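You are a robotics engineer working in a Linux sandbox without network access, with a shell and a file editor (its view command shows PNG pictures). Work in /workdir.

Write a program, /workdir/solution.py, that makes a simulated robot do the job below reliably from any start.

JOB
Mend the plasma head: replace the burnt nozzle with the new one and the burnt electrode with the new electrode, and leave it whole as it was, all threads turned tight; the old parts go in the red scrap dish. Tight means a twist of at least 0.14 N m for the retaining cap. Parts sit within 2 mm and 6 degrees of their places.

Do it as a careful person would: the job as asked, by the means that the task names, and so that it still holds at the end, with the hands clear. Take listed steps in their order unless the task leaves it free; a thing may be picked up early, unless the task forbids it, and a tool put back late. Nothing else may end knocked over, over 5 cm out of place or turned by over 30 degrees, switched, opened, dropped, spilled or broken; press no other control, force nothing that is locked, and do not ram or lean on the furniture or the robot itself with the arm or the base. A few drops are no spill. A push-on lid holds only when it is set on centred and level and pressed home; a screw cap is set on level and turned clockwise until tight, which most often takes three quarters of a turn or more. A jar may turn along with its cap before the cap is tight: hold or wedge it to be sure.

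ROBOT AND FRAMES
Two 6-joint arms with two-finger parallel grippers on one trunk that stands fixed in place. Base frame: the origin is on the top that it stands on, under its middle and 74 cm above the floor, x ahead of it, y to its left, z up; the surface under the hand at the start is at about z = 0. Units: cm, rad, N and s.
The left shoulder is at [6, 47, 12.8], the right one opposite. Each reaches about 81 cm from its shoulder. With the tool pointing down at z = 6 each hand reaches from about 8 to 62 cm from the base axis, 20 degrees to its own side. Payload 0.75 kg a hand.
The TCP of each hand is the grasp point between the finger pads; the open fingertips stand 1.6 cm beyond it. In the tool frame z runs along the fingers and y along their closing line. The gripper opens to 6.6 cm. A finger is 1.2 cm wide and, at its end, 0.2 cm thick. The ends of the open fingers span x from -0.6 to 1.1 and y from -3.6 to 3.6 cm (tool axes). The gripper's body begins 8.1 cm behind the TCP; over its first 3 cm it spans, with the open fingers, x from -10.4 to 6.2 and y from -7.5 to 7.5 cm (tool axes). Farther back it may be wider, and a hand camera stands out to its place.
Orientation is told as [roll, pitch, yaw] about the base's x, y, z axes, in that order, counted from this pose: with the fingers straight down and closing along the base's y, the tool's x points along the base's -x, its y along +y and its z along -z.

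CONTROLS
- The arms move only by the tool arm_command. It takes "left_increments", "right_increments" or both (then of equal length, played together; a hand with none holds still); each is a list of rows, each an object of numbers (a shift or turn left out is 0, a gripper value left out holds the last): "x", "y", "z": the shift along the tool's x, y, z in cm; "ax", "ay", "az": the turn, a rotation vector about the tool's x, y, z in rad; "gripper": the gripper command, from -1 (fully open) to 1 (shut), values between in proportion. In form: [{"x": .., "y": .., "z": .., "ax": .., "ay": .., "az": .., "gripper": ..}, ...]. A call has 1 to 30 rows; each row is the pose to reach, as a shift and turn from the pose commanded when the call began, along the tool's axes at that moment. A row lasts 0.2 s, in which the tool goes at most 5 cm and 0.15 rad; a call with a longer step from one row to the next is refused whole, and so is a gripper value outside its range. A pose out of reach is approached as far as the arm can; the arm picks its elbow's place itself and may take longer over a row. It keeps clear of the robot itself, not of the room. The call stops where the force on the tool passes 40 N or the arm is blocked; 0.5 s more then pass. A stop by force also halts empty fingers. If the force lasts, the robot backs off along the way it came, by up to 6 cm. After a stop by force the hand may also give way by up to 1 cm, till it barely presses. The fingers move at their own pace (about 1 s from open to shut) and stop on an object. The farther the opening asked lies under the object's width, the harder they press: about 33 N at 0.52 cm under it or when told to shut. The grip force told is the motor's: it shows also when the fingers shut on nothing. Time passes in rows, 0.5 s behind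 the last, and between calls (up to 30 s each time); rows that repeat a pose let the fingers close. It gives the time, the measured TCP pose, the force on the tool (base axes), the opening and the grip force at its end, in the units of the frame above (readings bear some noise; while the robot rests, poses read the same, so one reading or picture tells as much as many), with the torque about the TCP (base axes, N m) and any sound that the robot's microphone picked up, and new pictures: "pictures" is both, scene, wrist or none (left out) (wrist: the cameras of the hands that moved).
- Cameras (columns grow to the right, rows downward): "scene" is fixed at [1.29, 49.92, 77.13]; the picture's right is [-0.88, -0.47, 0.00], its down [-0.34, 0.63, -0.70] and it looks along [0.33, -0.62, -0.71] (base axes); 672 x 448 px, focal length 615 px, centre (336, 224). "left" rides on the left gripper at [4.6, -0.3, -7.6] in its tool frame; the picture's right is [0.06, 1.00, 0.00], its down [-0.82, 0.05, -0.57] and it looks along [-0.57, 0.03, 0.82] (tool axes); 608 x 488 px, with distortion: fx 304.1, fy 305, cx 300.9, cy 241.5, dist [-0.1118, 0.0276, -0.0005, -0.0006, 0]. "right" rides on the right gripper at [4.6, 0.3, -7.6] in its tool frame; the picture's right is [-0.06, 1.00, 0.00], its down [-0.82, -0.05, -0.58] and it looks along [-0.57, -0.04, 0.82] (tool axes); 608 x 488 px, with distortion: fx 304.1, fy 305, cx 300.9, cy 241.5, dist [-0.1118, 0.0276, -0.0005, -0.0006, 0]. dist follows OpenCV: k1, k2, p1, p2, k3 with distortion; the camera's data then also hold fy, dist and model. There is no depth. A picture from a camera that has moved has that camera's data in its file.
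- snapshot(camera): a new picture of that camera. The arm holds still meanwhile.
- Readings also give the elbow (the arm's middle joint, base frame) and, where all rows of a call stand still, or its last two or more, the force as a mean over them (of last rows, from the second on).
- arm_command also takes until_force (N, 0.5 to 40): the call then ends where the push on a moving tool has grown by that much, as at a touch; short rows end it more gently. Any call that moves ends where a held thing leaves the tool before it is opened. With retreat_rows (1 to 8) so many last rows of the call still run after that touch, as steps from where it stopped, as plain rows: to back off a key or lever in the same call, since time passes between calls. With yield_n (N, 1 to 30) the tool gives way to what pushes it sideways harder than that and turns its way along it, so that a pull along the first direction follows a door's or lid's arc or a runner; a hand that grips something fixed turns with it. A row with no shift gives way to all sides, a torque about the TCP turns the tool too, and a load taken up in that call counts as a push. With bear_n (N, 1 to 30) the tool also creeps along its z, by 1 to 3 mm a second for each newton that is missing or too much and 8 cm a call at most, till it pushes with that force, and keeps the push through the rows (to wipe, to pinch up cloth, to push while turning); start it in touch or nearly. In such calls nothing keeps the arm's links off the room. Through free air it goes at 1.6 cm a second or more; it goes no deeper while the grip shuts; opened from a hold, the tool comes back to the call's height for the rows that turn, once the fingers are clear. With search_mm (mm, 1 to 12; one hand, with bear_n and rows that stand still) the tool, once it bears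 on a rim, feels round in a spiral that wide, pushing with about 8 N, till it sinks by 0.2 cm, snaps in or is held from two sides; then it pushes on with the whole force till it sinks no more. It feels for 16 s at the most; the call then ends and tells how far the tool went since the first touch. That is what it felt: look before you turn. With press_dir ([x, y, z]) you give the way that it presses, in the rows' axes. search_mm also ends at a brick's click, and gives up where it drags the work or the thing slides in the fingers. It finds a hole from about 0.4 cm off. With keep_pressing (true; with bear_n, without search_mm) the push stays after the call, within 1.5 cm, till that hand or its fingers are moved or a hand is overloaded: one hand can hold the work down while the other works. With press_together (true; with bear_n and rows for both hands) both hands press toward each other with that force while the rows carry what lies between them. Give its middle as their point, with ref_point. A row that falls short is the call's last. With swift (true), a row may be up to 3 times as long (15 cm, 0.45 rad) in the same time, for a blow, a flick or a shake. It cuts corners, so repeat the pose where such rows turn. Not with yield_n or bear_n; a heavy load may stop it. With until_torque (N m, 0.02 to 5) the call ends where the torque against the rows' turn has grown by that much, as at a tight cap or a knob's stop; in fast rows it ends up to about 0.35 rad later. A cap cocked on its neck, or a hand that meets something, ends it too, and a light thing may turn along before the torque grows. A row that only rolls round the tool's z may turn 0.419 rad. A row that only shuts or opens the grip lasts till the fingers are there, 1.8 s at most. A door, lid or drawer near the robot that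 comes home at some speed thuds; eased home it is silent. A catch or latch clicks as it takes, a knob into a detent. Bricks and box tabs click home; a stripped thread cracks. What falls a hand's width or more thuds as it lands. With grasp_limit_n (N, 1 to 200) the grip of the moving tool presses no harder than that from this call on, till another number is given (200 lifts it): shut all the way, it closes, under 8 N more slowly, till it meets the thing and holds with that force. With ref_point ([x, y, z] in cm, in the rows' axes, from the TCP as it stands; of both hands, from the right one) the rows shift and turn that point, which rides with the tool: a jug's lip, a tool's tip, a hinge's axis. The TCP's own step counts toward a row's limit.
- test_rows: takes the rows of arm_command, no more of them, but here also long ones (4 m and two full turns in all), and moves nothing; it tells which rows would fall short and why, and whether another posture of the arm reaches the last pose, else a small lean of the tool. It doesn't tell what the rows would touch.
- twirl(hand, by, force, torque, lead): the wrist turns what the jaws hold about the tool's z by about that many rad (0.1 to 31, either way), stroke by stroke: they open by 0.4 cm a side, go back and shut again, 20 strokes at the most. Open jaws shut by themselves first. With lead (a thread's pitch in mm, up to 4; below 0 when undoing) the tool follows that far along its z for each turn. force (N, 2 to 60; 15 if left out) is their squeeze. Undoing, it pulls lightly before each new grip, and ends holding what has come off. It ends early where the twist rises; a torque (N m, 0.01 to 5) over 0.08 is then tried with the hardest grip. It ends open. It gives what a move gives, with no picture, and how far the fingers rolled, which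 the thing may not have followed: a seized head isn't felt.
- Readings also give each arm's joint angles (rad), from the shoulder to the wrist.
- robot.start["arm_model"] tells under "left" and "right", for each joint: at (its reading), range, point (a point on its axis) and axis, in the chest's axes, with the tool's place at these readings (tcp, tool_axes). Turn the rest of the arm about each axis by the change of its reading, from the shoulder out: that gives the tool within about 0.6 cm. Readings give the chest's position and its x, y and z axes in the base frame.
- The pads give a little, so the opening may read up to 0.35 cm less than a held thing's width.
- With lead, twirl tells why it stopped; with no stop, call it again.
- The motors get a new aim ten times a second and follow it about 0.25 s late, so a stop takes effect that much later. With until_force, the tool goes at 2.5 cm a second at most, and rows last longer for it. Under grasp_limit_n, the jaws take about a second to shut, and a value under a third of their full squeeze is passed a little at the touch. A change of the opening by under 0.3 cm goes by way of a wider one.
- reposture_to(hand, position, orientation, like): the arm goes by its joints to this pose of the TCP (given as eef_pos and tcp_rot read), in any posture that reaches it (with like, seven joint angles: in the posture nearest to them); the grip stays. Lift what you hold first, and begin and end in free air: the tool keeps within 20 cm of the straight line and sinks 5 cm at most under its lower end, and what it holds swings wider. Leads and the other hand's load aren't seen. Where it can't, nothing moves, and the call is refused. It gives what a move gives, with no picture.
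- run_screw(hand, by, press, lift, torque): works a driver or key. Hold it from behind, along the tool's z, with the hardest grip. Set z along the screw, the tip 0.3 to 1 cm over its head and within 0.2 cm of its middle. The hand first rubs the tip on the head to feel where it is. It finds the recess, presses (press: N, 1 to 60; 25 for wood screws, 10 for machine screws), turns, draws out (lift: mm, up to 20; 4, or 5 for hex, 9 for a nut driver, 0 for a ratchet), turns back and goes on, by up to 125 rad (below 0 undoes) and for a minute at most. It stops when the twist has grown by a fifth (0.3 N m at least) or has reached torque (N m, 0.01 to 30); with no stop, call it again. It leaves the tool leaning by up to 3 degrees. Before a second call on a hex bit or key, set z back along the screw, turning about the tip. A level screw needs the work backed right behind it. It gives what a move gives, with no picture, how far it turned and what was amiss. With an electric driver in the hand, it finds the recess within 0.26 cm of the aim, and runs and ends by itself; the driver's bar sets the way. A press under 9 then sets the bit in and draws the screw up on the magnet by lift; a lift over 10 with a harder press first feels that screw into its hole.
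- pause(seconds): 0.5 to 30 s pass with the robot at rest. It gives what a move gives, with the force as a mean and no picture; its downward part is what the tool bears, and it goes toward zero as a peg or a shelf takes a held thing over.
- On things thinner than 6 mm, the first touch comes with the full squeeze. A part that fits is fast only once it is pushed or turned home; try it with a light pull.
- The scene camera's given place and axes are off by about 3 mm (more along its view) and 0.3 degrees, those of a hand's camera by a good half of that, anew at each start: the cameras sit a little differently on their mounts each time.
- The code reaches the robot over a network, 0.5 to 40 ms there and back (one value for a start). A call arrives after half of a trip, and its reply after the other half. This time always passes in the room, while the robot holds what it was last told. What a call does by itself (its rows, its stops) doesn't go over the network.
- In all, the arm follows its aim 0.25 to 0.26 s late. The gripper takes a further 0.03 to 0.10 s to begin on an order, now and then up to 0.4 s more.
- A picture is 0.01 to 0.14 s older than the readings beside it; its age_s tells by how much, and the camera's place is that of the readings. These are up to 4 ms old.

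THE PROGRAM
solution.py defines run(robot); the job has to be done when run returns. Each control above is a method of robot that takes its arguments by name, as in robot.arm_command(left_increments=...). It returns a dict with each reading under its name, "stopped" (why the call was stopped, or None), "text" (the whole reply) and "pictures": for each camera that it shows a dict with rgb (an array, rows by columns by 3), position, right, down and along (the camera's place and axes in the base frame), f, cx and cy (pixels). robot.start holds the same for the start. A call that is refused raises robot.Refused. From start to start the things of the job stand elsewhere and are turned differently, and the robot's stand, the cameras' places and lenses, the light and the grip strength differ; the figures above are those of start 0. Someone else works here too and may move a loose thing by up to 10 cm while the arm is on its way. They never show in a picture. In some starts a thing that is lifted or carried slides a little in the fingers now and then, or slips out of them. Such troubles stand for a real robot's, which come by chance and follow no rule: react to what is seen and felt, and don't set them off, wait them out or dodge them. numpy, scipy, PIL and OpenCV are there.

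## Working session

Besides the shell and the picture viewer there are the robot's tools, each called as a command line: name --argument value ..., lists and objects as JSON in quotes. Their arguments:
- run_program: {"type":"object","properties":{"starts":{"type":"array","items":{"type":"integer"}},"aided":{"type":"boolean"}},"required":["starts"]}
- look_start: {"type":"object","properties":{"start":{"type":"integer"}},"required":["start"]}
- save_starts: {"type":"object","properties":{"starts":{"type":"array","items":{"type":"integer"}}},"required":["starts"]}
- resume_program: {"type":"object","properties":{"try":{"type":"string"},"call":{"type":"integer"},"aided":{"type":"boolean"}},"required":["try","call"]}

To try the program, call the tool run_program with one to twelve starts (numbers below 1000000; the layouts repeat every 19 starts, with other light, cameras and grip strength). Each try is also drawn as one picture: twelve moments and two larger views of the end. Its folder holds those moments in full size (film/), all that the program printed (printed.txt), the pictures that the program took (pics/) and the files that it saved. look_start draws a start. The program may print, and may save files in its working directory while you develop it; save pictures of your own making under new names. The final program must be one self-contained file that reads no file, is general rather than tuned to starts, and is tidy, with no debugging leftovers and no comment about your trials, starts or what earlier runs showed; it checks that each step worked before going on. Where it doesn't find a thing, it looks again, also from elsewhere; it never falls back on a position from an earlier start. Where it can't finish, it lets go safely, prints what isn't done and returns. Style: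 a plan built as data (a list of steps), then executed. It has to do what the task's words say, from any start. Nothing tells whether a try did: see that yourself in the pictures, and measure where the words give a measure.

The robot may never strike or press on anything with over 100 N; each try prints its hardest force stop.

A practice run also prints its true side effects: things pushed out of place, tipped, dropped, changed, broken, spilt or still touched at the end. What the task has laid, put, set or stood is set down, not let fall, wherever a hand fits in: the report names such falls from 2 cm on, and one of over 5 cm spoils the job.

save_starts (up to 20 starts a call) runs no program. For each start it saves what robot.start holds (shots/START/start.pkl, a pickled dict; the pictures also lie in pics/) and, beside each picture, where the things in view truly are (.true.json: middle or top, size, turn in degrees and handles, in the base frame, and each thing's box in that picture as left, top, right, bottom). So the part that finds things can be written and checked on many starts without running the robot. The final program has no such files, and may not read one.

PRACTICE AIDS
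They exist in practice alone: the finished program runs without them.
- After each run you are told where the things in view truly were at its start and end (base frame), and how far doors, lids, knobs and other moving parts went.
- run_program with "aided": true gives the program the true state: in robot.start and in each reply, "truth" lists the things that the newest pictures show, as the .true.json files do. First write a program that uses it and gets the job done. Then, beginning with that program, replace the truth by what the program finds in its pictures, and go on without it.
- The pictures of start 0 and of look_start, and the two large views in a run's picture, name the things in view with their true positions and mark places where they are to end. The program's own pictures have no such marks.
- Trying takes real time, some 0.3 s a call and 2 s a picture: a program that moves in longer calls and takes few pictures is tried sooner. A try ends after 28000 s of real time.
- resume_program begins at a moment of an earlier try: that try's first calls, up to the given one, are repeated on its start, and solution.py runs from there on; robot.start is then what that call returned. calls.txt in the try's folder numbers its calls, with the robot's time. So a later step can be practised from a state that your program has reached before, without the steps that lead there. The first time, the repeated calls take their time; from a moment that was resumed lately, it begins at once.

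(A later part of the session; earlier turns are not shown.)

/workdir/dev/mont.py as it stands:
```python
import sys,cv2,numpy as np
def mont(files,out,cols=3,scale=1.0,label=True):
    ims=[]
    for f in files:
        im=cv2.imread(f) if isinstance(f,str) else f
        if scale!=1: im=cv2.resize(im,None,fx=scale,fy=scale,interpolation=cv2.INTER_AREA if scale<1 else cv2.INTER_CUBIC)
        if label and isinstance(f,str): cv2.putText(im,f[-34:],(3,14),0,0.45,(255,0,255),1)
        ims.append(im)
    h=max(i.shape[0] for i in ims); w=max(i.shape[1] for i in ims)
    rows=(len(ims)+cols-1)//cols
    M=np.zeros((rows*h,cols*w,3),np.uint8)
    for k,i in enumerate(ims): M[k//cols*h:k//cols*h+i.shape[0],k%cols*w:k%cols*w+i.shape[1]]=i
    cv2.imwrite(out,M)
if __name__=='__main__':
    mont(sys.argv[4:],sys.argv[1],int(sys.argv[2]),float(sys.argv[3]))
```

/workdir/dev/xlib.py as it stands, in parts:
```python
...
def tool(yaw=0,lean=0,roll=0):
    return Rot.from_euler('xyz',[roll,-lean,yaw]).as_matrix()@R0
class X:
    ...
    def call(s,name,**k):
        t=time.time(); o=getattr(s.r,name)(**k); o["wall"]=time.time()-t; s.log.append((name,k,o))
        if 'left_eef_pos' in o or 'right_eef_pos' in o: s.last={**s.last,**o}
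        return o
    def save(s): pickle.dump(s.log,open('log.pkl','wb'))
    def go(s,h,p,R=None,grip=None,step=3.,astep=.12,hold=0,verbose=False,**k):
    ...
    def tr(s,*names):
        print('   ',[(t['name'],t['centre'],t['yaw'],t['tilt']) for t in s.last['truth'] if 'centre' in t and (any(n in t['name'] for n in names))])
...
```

View /workdir/view/a.png

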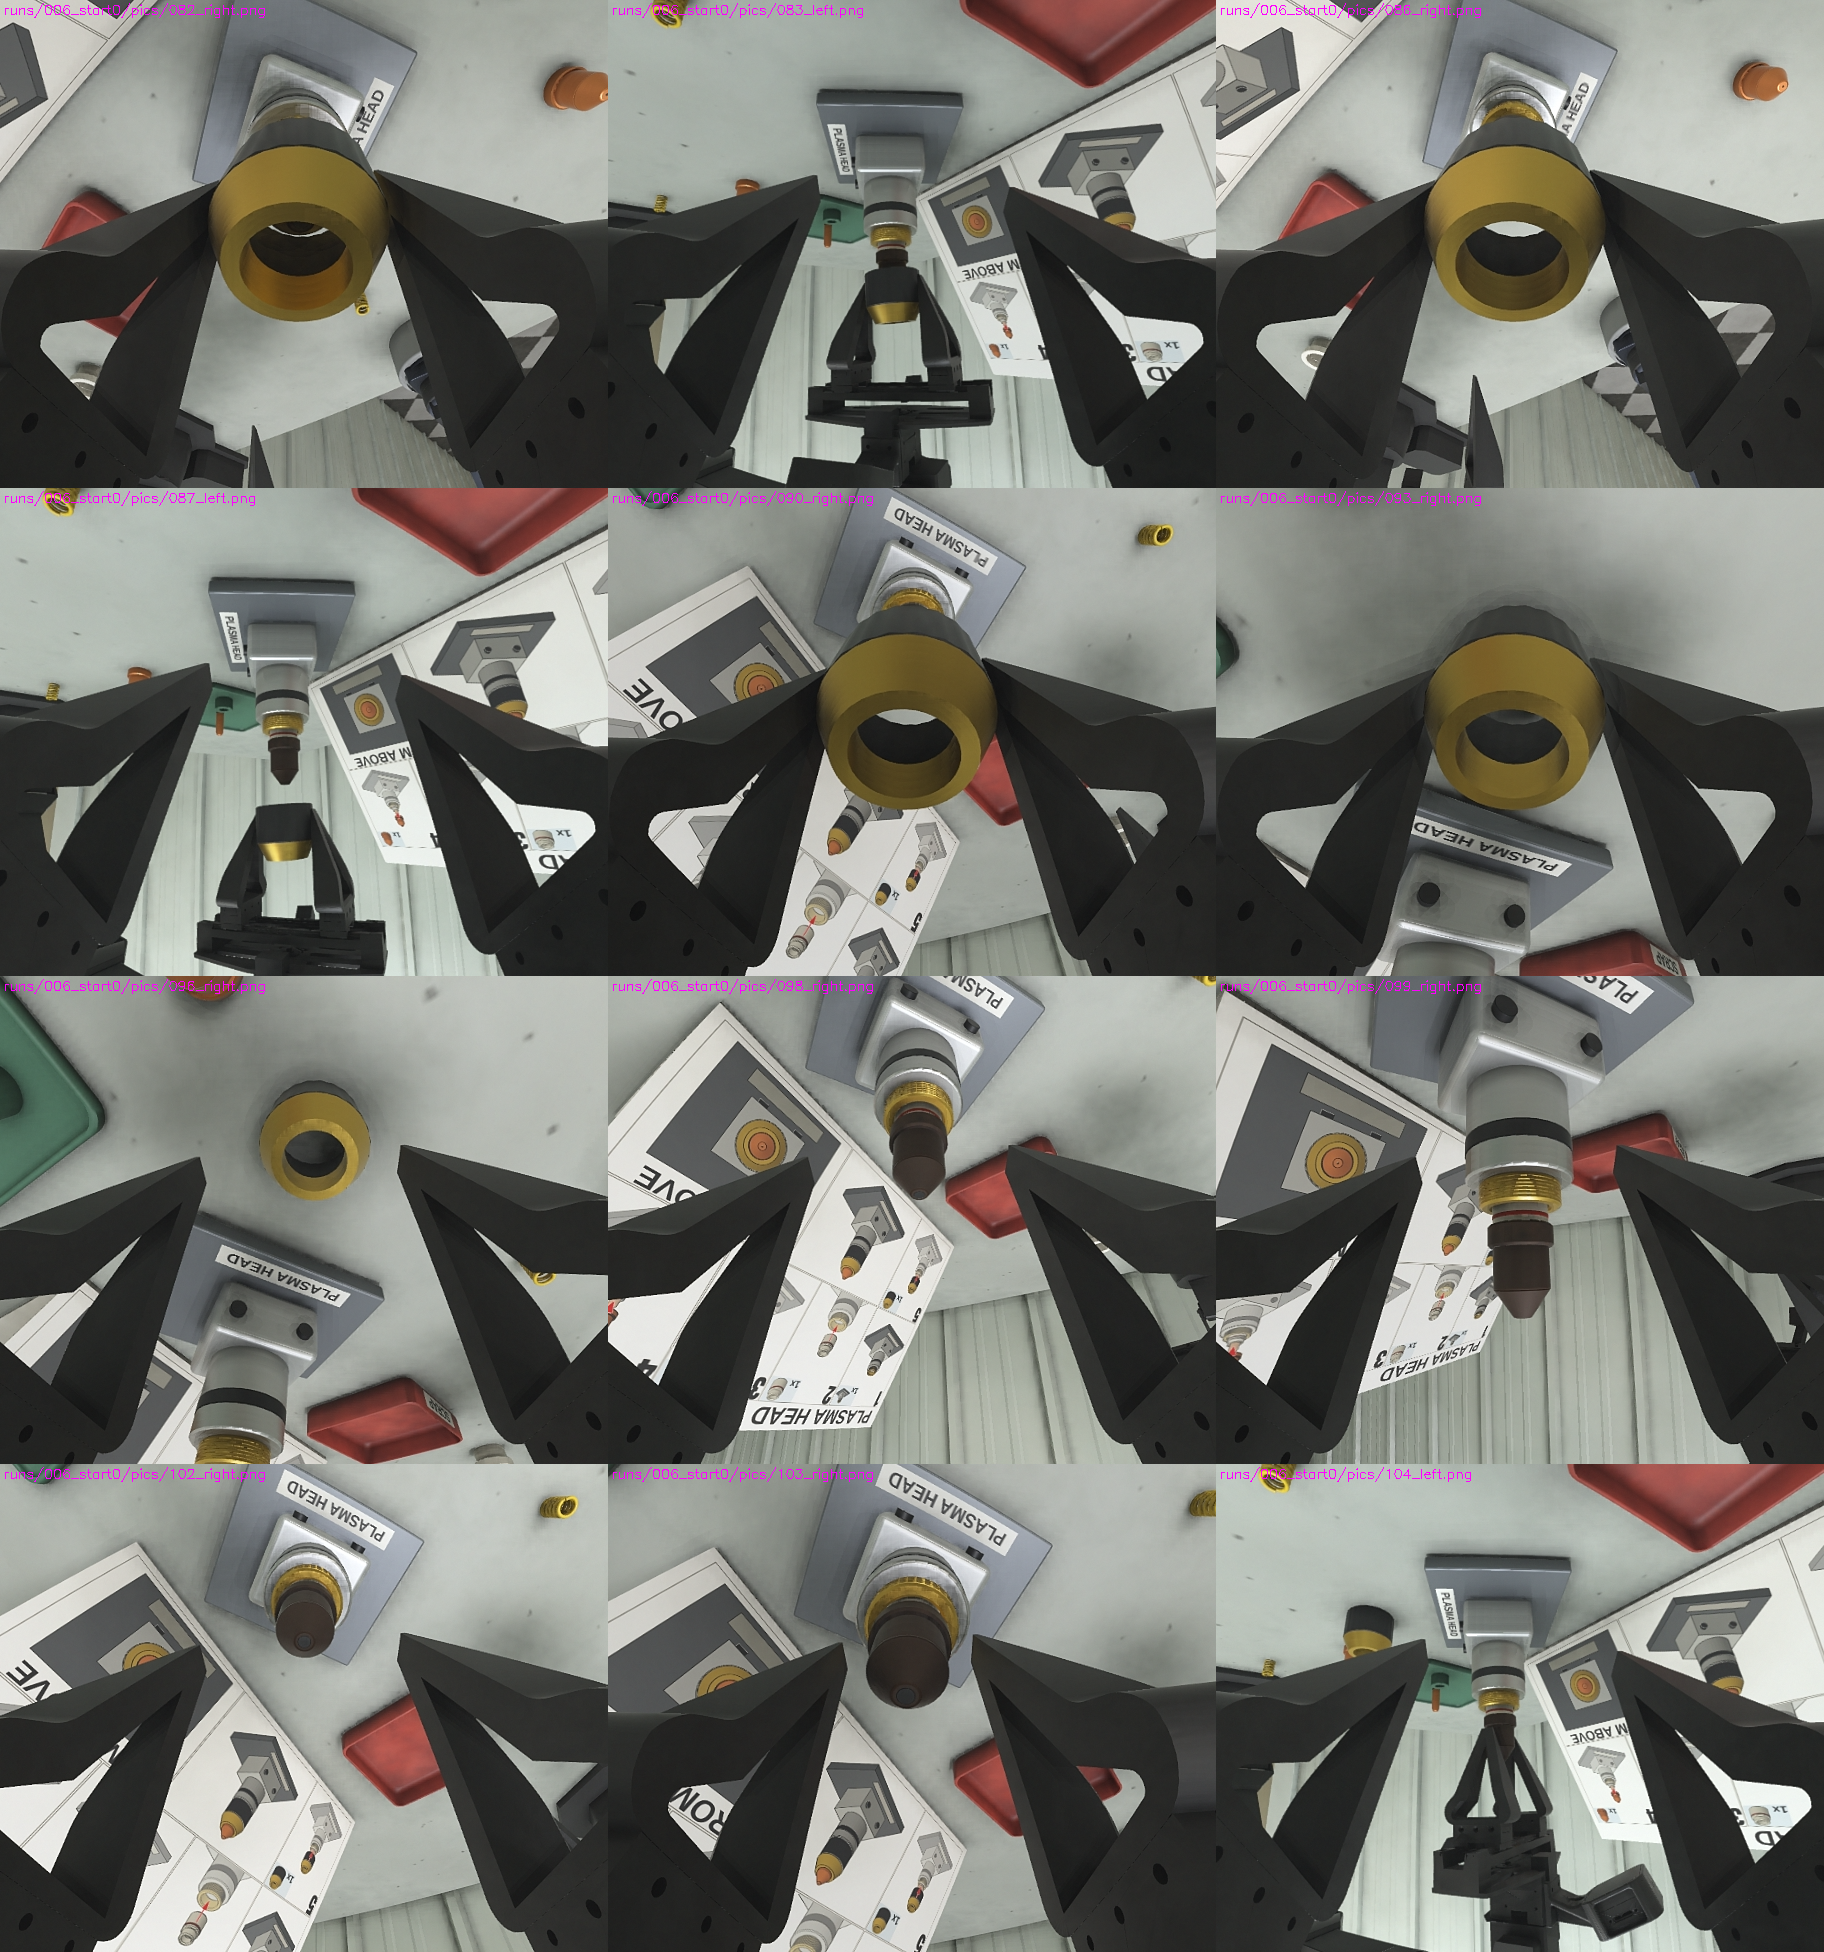

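```bash
cd /workdir; cat > dev/e2.py <<'E'
def run(robot):
    x=X(robot)
    H=np.array([30.6,-2.8,0])
    try:
        az=np.arctan2(H[1]+47,H[0]-6)
        u=np.array([np.cos(az),np.sin(az),0]); v=np.array([-u[1],u[0],0])
        x.cmd['right']=(np.array([30.35,-2.45,15]),tool(az,0))
        G=np.array([30.3,-2.5,0])
        x.go('right',G+[0,0,14.8],hold=2)
        x.go('right',G+[0,0,14.8],grip=1,hold=3,grasp_limit_n=15,pictures='wrist'); x.tr('burnt','swirl')
        for z in (16.5,18,21):
            x.go('right',G+[0,0,z],step=.5); x.tr('burnt','swirl')
        x.call('snapshot',camera='right');o=x.call('snapshot',camera='left'); print(o['truth'])
        x.go('right',[24,-18,21]); x.go('right',[24,-16,5]); x.go('right',[24,-16,2.0],step=.4,pictures='wrist'); x.tr('burnt')
        x.go('right',[24,-16,2.0],grip=-.3,hold=2); x.tr('burnt')
        x.go('right',[24,-16,9],pictures='wrist'); x.tr('burnt')
        x.go('right',[24,-18,21])
        x.go('right',H+[0,0,17]-3*u,tool(az,0.4),pictures='wrist'); x.tr('burnt','swirl','electrode')
        x.go('right',H+[0,0,12]-3*u,tool(az,0.8),pictures='wrist')
        x.go('right',H+[0,0,18]-3*u,tool(az,0.4))
        x.go('right',G+[0,0,18],tool(az,0),pictures='wrist',hold=3)
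        x.go('right',G+[0,0,14.8],grip=0,pictures='wrist',hold=3,step=1)
        x.call('snapshot',camera='left')
        x.go('right',G+[0,0,14.8],grip=1,hold=3,grasp_limit_n=15,pictures='wrist'); x.tr('burnt','swirl')
        for z in (16.5,18,21):
            x.go('right',G+[0,0,z],step=.5); x.tr('burnt','swirl')
        x.call('snapshot',camera='right');o=x.call('snapshot',camera='left')
        x.go('right',G+[0,0,18]-2*u,pictures='wrist')
        x.go('right',G+[0,0,17]+3*u,pictures='wrist')
        x.go('right',G+[0,0,17.5]-0*u,tool(az,0.4),pictures='wrist')
        x.go('right',G+[0,0,17.5]-3*u,tool(az,0.4),pictures='wrist')
        x.go('right',G+[0,0,14]-4*u,tool(az,0.8),pictures='wrist')
    finally:
        x.save()
E
cat dev/xlib.py dev/e2.py > solution.py; tail -1 runs/006*/calls.txt
```

```text
84 105.2 s snapshot
```

resume_program --try "006_start0" --call 84 --aided true

```text
start 0: the program ran to its end; ended at 143 s after 30 calls; force stops 0; side effects: none; picture: runs/007_start0/film.png
truly, at the start (base frame, cm): plasma head middle [30.6, -2.8, 5.6], turned -59.0 degrees; new electrode middle [34.3, -27.9, 2.8], turned -148.0 degrees; new nozzle middle [20.1, -20.7, 2.0], turned 42.0 degrees; retaining cap middle [30.6, -2.8, 12.3], turned -59.0 degrees; burnt nozzle middle [30.6, -2.8, 13.9], turned -59.0 degrees; red scrap dish top [30.1, 19.6, 0.4], turned -83.0 degrees; head leaflet middle [51.6, 8.1, 13.3], turned -92.0 degrees; red scrap dish middle [30.1, 19.6, 1.4], turned -83.0 degrees; green spares tray middle [36.2, -28.0, 1.2], turned -94.0 degrees; die spring middle [12.0, 3.0, 1.1], turned -85.0 degrees; die spring middle [10.0, -31.0, 1.1], turned -99.0 degrees; insulating bush middle [22.0, 39.0,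 1.3], turned -94.0 degrees
truly, at the end (base frame, cm): plasma head middle [30.6, -2.8, 5.6], turned -58.0 degrees; swirl ring middle [30.6, -2.9, 11.4], turned -61.0 degrees; new electrode middle [34.3, -27.9, 2.8], turned -148.0 degrees; new nozzle middle [20.1, -20.7, 2.0], turned 42.0 degrees; retaining cap middle [20.2, -12.1, 2.2], turned -23.0 degrees; burnt nozzle middle [24.5, -16.0, 2.0], turned -56.0 degrees; burnt electrode middle [30.6, -2.8, 12.3], turned -55.0 degrees; red scrap dish top [30.1, 19.6, 0.4], turned -83.0 degrees; red scrap dish middle [30.1, 19.6, 1.4], turned -83.0 degrees; die spring middle [12.0, 3.0, 1.1], turned -85.0 degrees; head leaflet middle [51.6, 8.1, 13.3], turned -92.0 degrees; green spares tray middle [36.2, -28.0, 1.2], turned -94.0 degrees; insulating bush middle [22.0, 39.0, 1.3], turned -94.0 degrees; die spring middle [10.0, -31.0, 1.1], turned -99.0 degrees
 [29.14 -5.42 17.  ] err [-0.4  -0.51  0.37] rot [-0.25  0.02 -0.15] F [-4.5, -8.4, -2.3] w 4.3 None
    [('swirl ring', [30.5, -2.9, 11.4], -58.0, 0), ('new electrode', [34.3, -27.9, 2.8], -148.0, 0), ('burnt nozzle', [24.5, -16.0, 2.0], -56.0, 0), ('burnt electrode', [30.6, -2.8, 12.3], -58.0, 0)]
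right t 125.4 cmd [29.14 -5.42 12.  ] err [-0.01  0.1  -0.83] rot [-1.43  0.38 -0.19] F [4.6, 8.8, -1.7] w 4.3 None
right t 126.9 cmd [29.14 -5.42 18.  ] err [-0.26 -0.16  0.34] rot [ 0.22 -0.19 -0.02] F [-5.8, -8.4, -2.9] w 4.3 None
right t 128.8 cmd [30.3 -2.5 18. ] err [ 0.03 -0.13  0.27] rot [-0.04 -0.31  0.12] F [-7.4, -13.2, -5.2] w 4.3 None
right t 130.7 cmd [30.3 -2.5 14.8] err [0.14 0.11 0.64] rot [ 0.11 -0.39  0.12] F [1.3, 1.9, 4.1] w 3.34 None
right t 133.6 cmd [30.3 -2.5 14.8] err [0.09 0.13 0.52] rot [ 0.19 -0.24  0.06] F [-0.3, 0.5, 4.1] w 1.19 None
    [('swirl ring', [30.5, -2.9, 11.4], -58.0, 0), ('burnt nozzle', [24.5, -16.0, 2.0], -56.0, 0), ('burnt electrode', [30.6, -2.8, 12.3], -58.0, 0)]
right t 135.0 cmd [30.3 -2.5 16.5] err [-0.03 -0.02 -0.2 ] rot [-0.36  0.07  0.12] F [-5.7, -10.0, -5.2] w 1.18 None
    [('swirl ring', [30.5, -2.9, 11.4], -58.0, 1), ('burnt nozzle', [24.5, -16.0, 2.0], -56.0, 0), ('burnt electrode', [30.5, -3.0, 13.3], -59.0, 2)]
right t 136.1 cmd [30.3 -2.5 18. ] err [-0.04 -0.07 -0.01] rot [-0.16 -0.04  0.12] F [-6.8, -11.4, -5.7] w 1.18 None
    [('swirl ring', [30.5, -2.9, 11.4], -58.0, 0), ('burnt nozzle', [24.5, -16.0, 2.0], -56.0, 0), ('burnt electrode', [30.5, -3.0, 15.0], -59.0, 2)]
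right t 137.8 cmd [30.3 -2.5 21. ] err [-0.03 -0.07  0.2 ] rot [ 0.14 -0.21  0.06] F [-8.1, -15.0, -7.0] w 1.18 None
    [('swirl ring', [30.5, -2.9, 11.4], -58.0, 0), ('burnt nozzle', [24.5, -16.0, 2.0], -56.0, 0), ('burnt electrode', [30.5, -3.0, 18.2], -59.0, 2)]
right t 138.8 cmd [29.33 -4.25 18.  ] err [ 0.11  0.21 -0.12] rot [-0.41  0.09  0.06] F [4.8, 9.9, 8.5] w 1.19 None
right t 139.7 cmd [31.76  0.12 17.  ] err [-0.09 -0.13  0.59] rot [ 0.65 -0.49  0.12] F [-6.5, -13.1, -1.0] w 1.23 None
right t 141.0 cmd [30.3 -2.5 17.5] err [0.21 0.31 0.15] rot [ 0.3  -0.41  0.09] F [5.5, 8.9, 7.5] w 1.2 None
right t 141.7 cmd [28.84 -5.12 17.5 ] err [ 0.34  0.62 -0.77] rot [-0.3  -0.07  0.09] F [10.4, 16.8, 1.0] w 1.21 None
right t 143.2 cmd [28.35 -6.   14.  ] err [0.21 0.09 0.4 ] rot [-6.75  3.31 -0.17] F [-2.8, -6.3, -1.4] w 0.0 stopped in row 4 (right hand): the held thing left the tool; the commanded pose is now the measured one
```

```bash
cd /workdir; cat runs/007*/printed.txt | cut -c1-1500;  python3 dev/mont.py view/a.png 4 0.83 $(ls runs/007_start0/pics/*.png | tail -n 16)
```

```text
right t 106.3 cmd [30.3 -2.5 14.8] err [ 0.1   0.15 -0.1 ] rot [-0.49 -0.06  0.01] F [3.8, 6.9, 3.5] w 4.27 None
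right t 108.4 cmd [30.3 -2.5 14.8] err [ 0.01  0.06 -0.51] rot [-0.66  0.23  0.  ] F [-2.9, -4.4, -0.1] w 2.88 None
    [('swirl ring', [30.5, -2.9, 11.4], -58.0, 0), ('burnt nozzle', [30.5, -2.9, 14.0], -58.0, 1)]
right t 109.8 cmd [30.3 -2.5 16.5] err [ 0.    0.09 -0.61] rot [-0.56  0.18  0.  ] F [-4.7, -8.1, -5.1] w 2.88 None
    [('swirl ring', [30.5, -2.9, 11.4], -58.0, 0), ('burnt nozzle', [30.5, -2.9, 15.6], -58.0, 1)]
right t 110.9 cmd [30.3 -2.5 18. ] err [ 0.03  0.08 -0.26] rot [-0.21 -0.02  0.  ] F [-6.0, -10.9, -6.5] w 2.88 None
    [('swirl ring', [30.5, -2.9, 11.4], -58.0, 0), ('burnt nozzle', [30.5, -2.9, 17.4], -58.0, 1)]
right t 112.6 cmd [30.3 -2.5 21. ] err [-0.02  0.    0.12] rot [ 0.14 -0.21  0.  ] F [-7.5, -13.3, -7.7] w 2.88 None
    [('swirl ring', [30.5, -2.9, 11.4], -58.0, 0), ('burnt nozzle', [30.5, -2.9, 20.8], -58.0, 1)]
[{'name': 'plasma head', 'centre': [30.6, -2.8, 5.6], 'size': [14.0, 12.0, 11.2], 'yaw': -58.0, 'tilt': 0, 'foot_top_z': [0.0, 11.2]}, {'name': 'swirl ring', 'centre': [30.5, -2.9, 11.4], 'size': [2.5, 2.5, 2.8], 'yaw': -58.0, 'tilt': 0, 'foot_top_z': [10.0, 12.8]}, {'name': 'new electrode', 'centre': [34.3, -27.9, 2.8], 'size': [1.3, 1.3, 4.6], 'yaw': -148.0, 'tilt': 0, 'foot_top_z': [0.5, 5.1]}, {'name': 'new nozzle', 'centre': [20.1, -20.7, 2.0], 'size': [3.0, 3.0, 4.0], 'yaw': 42.0, 'tilt': 0, 'foot_top_z': [0.0, 4.0]}, {'name': 'retaining cap', 'centre': [20.2, -12.1, 2.2], 'size': [4.9, 4.9, 4.4], 'yaw': -23.0, 'tilt': 0, 'foot_top_z': [0.0, 4.4]}, {'name': 'burnt nozzle', 'centre': [30.5, -2.9, 20.8], 'size': [3.0, 3.0, 4.0], 'yaw': -58.0, 'tilt': 1, 'foot_top_z': [18.7, 22.8]}, {'name': 'burnt electrode', 'centre': [30.6, -2.8, 12.3], 'size': [1.3, 1.3, 4.6], 'yaw': -58.0, 'tilt': 0, 'foot_top_z': [10.0, 14.6]}, {'name':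 'red scrap dish', 'top': [30.1, 19.6, 0.4], 'size': [11.6, 11.6], 'yaw': -83.0}, {'name': 'red scrap dish', 'centre': [30.1, 19.6, 1.4], 'size': [13.0, 13.0, 2.8], 'yaw': -83.0, 'tilt': 0, 'foot_top_z': [0.0, 2.8]}, {'name': 'die spring', 'centre': [12.0, 3.0, 1.1], 'size': [1.4, 1.4, 2.2], 'yaw': -85.0, 'tilt': 0, 'foot_top_z': [0.0, 2.2]}, {'name': 'head leaflet', 'centre': [51.6, 8.1, 13.3], 'size': [42.0, 19.3, 26.5], 'yaw': -92.0, 'tilt': 0, 'foot_top_z': [0.0, 26.5]}, {'name': 'green spares tray', 'centre': [36.2, -28.0, 1.2], 'size': [18.0, 16.
right t 114.3 cmd [ 24. -18.  21.] err [ 0.05  0.48 -0.48] rot [-0.76  0.29  0.  ] F [4.1, 8.3, 1.8] w 2.88 None
right t 116.1 cmd [ 24. -16.   5.] err [0.37 0.08 0.74] rot [ 0.65 -0.49  0.12] F [0.5, 1.0, 3.3] w 2.88 None
right t 118.2 cmd [ 24. -16.   2.] err [0.28 0.18 0.55] rot [ 0.65 -0.49  0.12] F [1.9, 1.1, 3.2] w 2.88 None
    [('burnt nozzle', [24.5, -16.3, 2.2], -57.0, 2), ('burnt electrode', [30.6, -2.8, 12.3], -58.0, 0)]
right t 119.9 cmd [ 24. -16.   2.] err [0.28 0.17 0.55] rot [ 0.65 -0.49  0.12] F [0.1, 0.2, 0.8] w 4.3 None
    [('burnt nozzle', [24.5, -16.0, 2.0], -56.0, 0), ('burnt electrode', [30.6, -2.8, 12.3], -58.0, 0)]
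right t 121.0 cmd [ 24. -16.   9.] err [ 0.03 -0.32 -0.89] rot [-1.09  0.28  0.12] F [0.0, 0.0, -4.6] w 4.3 None
    [('burnt nozzle', [24.5, -16.0, 2.0], -56.0, 0), ('burnt electrode', [30.6, -2.8, 12.3], -58.0, 0)]
right t 122.6 cmd [ 24. -18.  21.] err [ 0.01  0.19 -0.71] rot [-1.09  0.28  0.12] F [-0.4, 2.1, -4.0] w 4.3 None
right t 124.1 cmd [29.14 -5.42 17.  ] err [-0.4  -0.51  0.37] rot [-0.25  0.02 -0.15] F [-4.5, -8.4, -2.3] w 4.3 None
    [('swirl ring', [30.5, -2.9, 11.4], -58.0, 0), ('new electrode', [34.3, -27.9, 2.8], -148.0, 0), ('burnt nozzle', [24.5, -16.0, 2.0], -56.0, 0), ('burnt electrode', [30.6, -2.8, 12.3], -58.0, 0)]
right t 125.4 cmd [29.14 -5.42 12.  ] err [-0.01  0.1  -0.83] rot [-1.43  0.38 -0.19] F [4.6, 8.8, -1.7] w 4.3 None
right t 126.9 cmd [29.14 -5.42 18.  ] err [-0.26 -0.16  0.34] rot [ 0.22 -0.19 -0.02] F [-5.8, -8.4, -2.9] w 4.3 None
right t 128.8 cmd [30.3 -2.5 18. ] err [ 0.03 -0.13  0.27] rot [-0.04 -0.31  0.12] F [-7.4, -13.2, -5.2] w 4.3 None
right t 130.7 cmd [30.3 -2.5 14.8] err [0.14 0.11 0.64] rot [ 0.11 -0.39  0.12] F [1.3, 1.9, 4.1] w 3.34 None
right t 133.6 cmd [30.3 -2.5 14.8] err [0.09 0.13 0.52] rot [ 0.19 -0.24  0.06] F [-0.3, 0.5, 4.1] w 1.19 None
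    [('swirl ring', [30.5, -2.9, 11.4], -58.0, 0), ('burnt nozzle', [24.5, -16.0, 2.0], -56.0, 0), ('burnt electrode', [30.6, -2.8, 12.3], -58.0, 0)]
right t 135.0 cmd [30.3 -2.5 16.5] err [-0.03 -0.02 -0.2 ] rot [-0.36  0.07  0.12] F [-5.7, -10.0, -5.2] w 1.18 None
    [('swirl ring', [30.5, -2.9, 11.4], -58.0, 1), ('burnt nozzle', [24.5, -16.0, 2.0], -56.0, 0), ('burnt electrode', [30.5, -3.0, 13.3], -59.0, 2)]
right t 136.1 cmd [30.3 -2.5 18. ] err [-0.04 -0.07 -0.01] rot [-0.16 -0.04  0.12] F [-6.8, -11.4, -5.7] w 1.18 None
    [('swirl ring', [30.5, -2.9, 11.4], -58.0, 0), ('burnt nozzle', [24.5, -16.0, 2.0], -56.0, 0), ('burnt electrode', [30.5, -3.0, 15.0], -59.0, 2)]
right t 137.8 cmd [30.3 -2.5 21. ] err [-0.03 -0.07  0.2 ] rot [ 0.14 -0.21  0.06] F [-8.1, -15.0, -7.0] w 1.18 None
    [('swirl ring', [30.5, -2.9, 11.4], -58.0, 0), ('burnt nozzle', [24.5, -16.0, 2.0], -56.0, 0), ('burnt electrode', [30.5, -3.0, 18.2], -59.0, 2)]
right t 138.8 cmd [29.33 -4.25 18.  ] err [ 0.11  0.21 -0.12] rot [-0.41  0.09  0.06] F [4.8, 9.9, 8.5] w 1.19 None
right t 139.7 cmd [31.76  0.12 17.  ] err [-0.09 -0.13  0.59] rot [ 0.65 -0.49  0.12] F [-6.5, -13.1, -1.0] w 1.23 None
right t 141.0 cmd [30.3 -2.5 17.5] err [0.21 0.31 0.15] rot [ 0.3  -0.41  0.09] F [5.5, 8.9, 7.5] w 1.2 None
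right t 141.7 cmd [28.84 -5.12 17.5 ] err [ 0.34  0.62 -0.77] rot [-0.3  -0.07  0.09] F [10.4, 16.8, 1.0] w 1.21 None
right t 143.2 cmd [28.35 -6.   14.  ] err [0.21 0.09 0.4 ] rot [-6.75  3.31 -0.17] F [-2.8, -6.3, -1.4] w 0.0 stopped in row 4 (right hand): the held thing left the tool; the commanded pose is now the measured one
```

View /workdir/view/a.png

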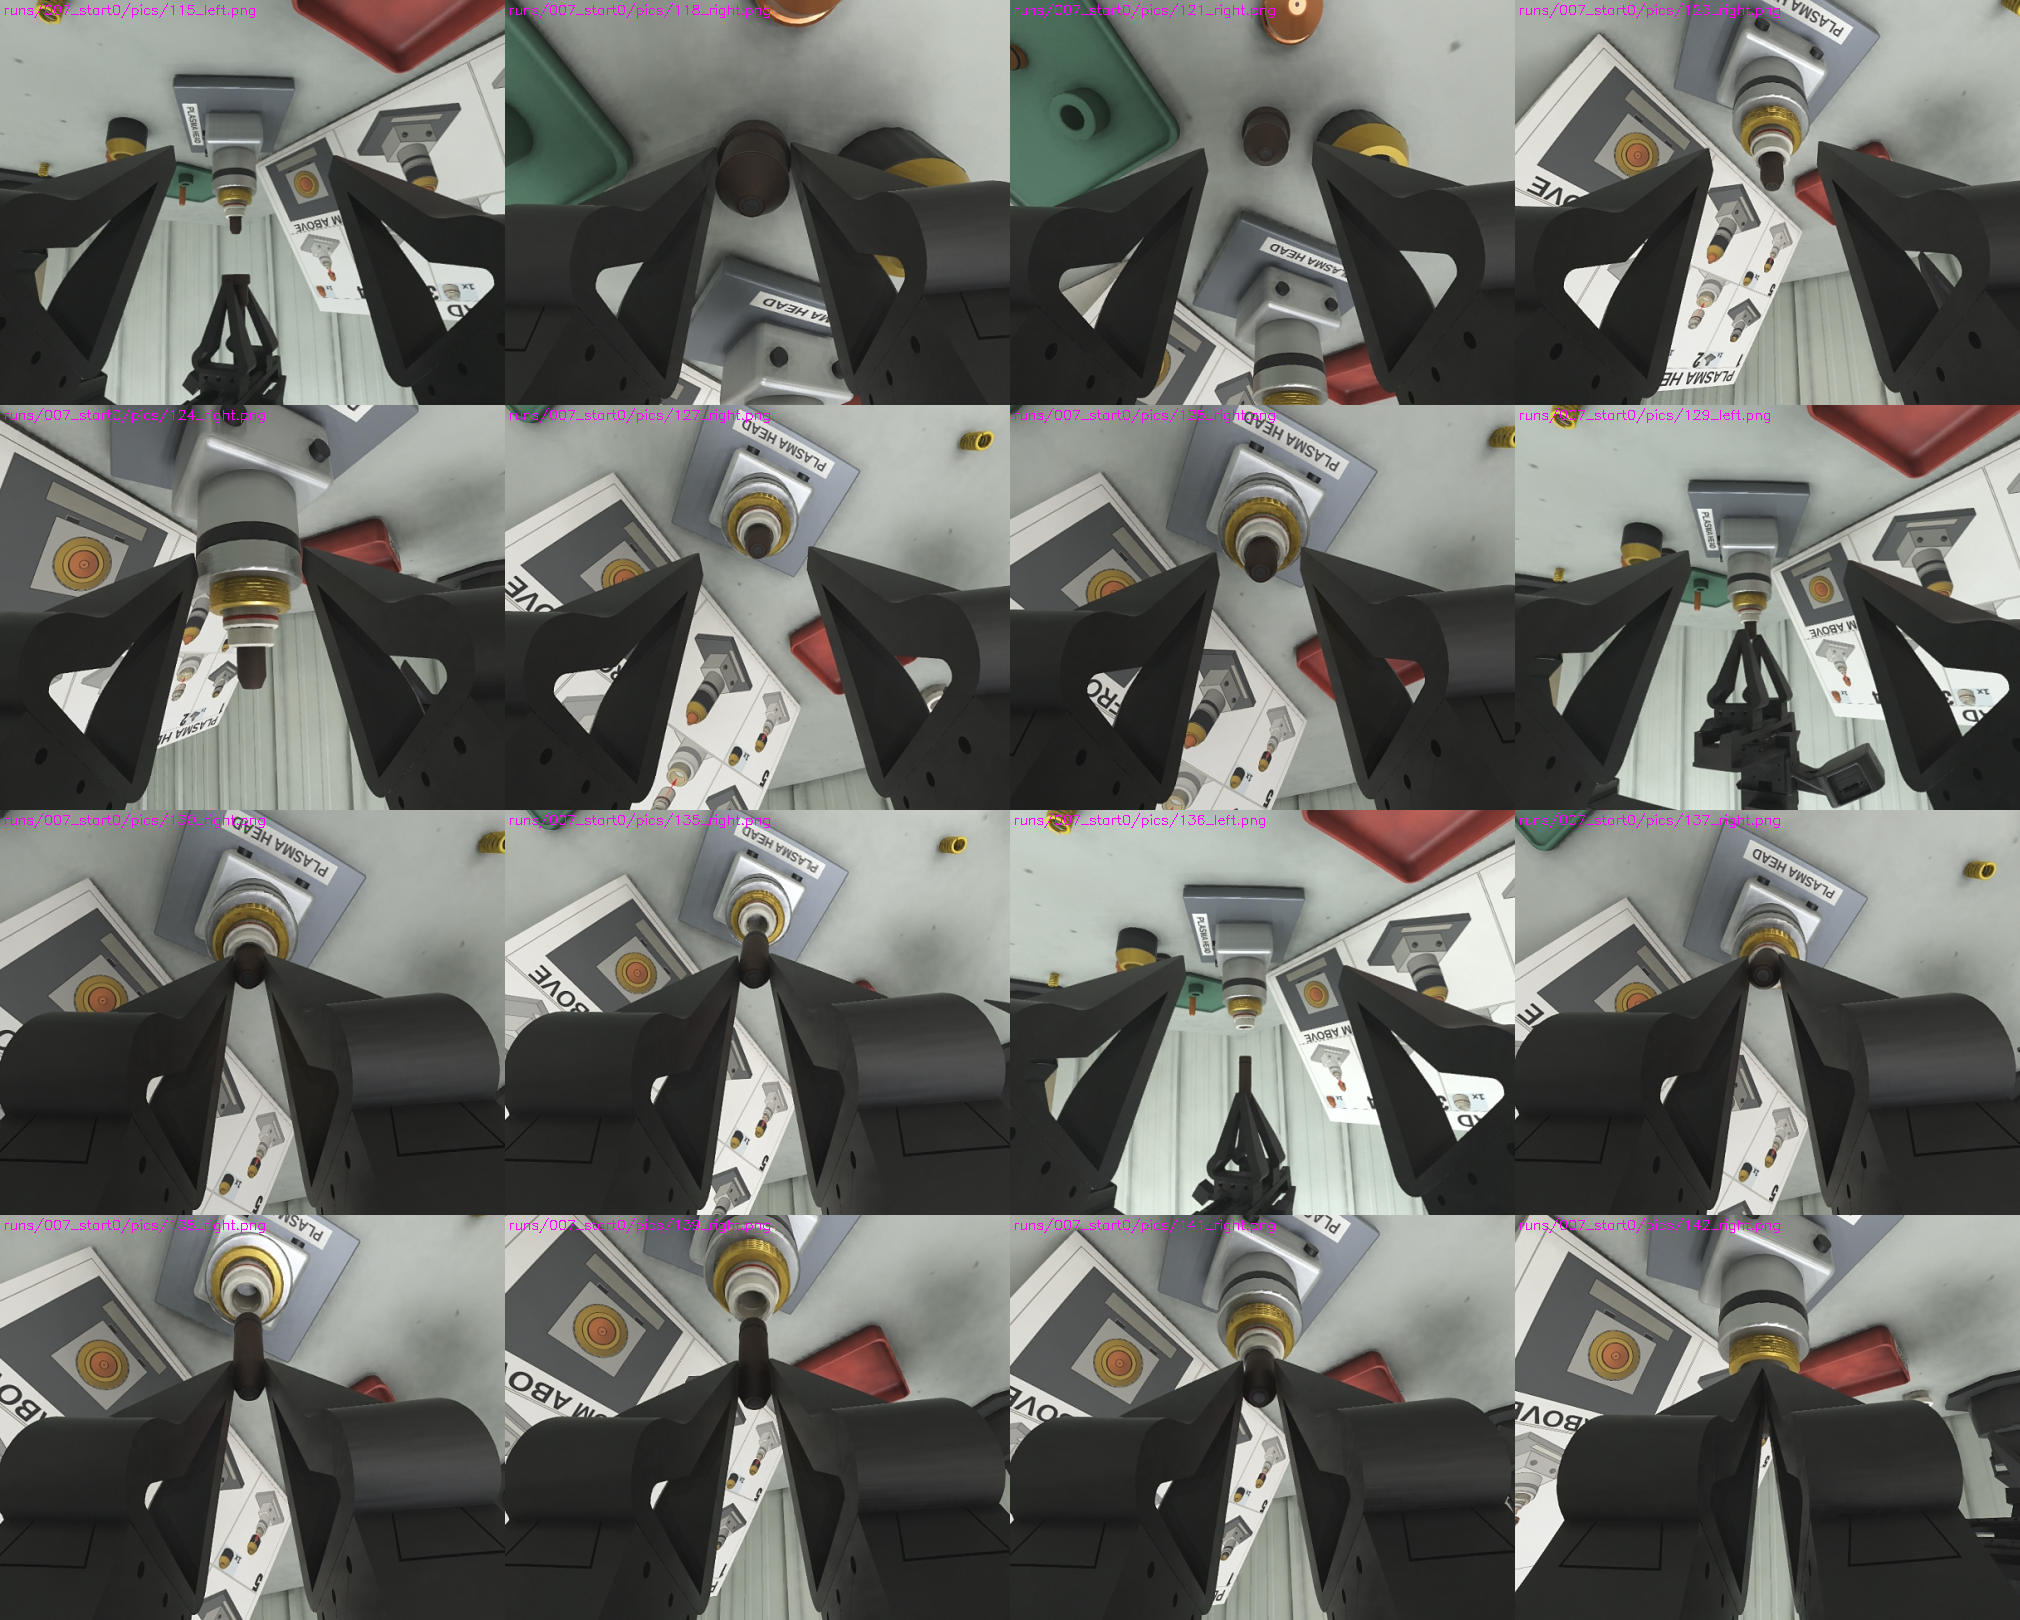

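```bash
cd /workdir; cat > dev/crop.py <<'E'
import sys,cv2; from mont import mont
# out cols scale then file:x0,y0,x1,y1
ims=[]
for a in sys.argv[4:]:
    f,b=a.split(':'); x0,y0,x1,y1=map(int,b.split(','))
    im=cv2.imread(f)[y0:y1,x0:x1]; s=float(sys.argv[3])
    im=(255*(im/255.)**0.75).astype('uint8')
    ims.append(cv2.resize(im,None,fx=s,fy=s,interpolation=cv2.INTER_CUBIC))
mont(ims,sys.argv[1],int(sys.argv[2]))
E
python3 dev/crop.py view/c.png 3 4.5 runs/007_start0/pics/124_right.png:228,130,372,350 runs/006_start0/pics/099_right.png:232,130,376,350 runs/007_start0/pics/138_right.png:228,10,372,230  runs/007_start0/pics/139_right.png:228,10,372,230 runs/007_start0/pics/135_right.png:228,10,372,230 runs/007_start0/pics/123_right.png:228,30,372,250
```

```text
(no output)
```

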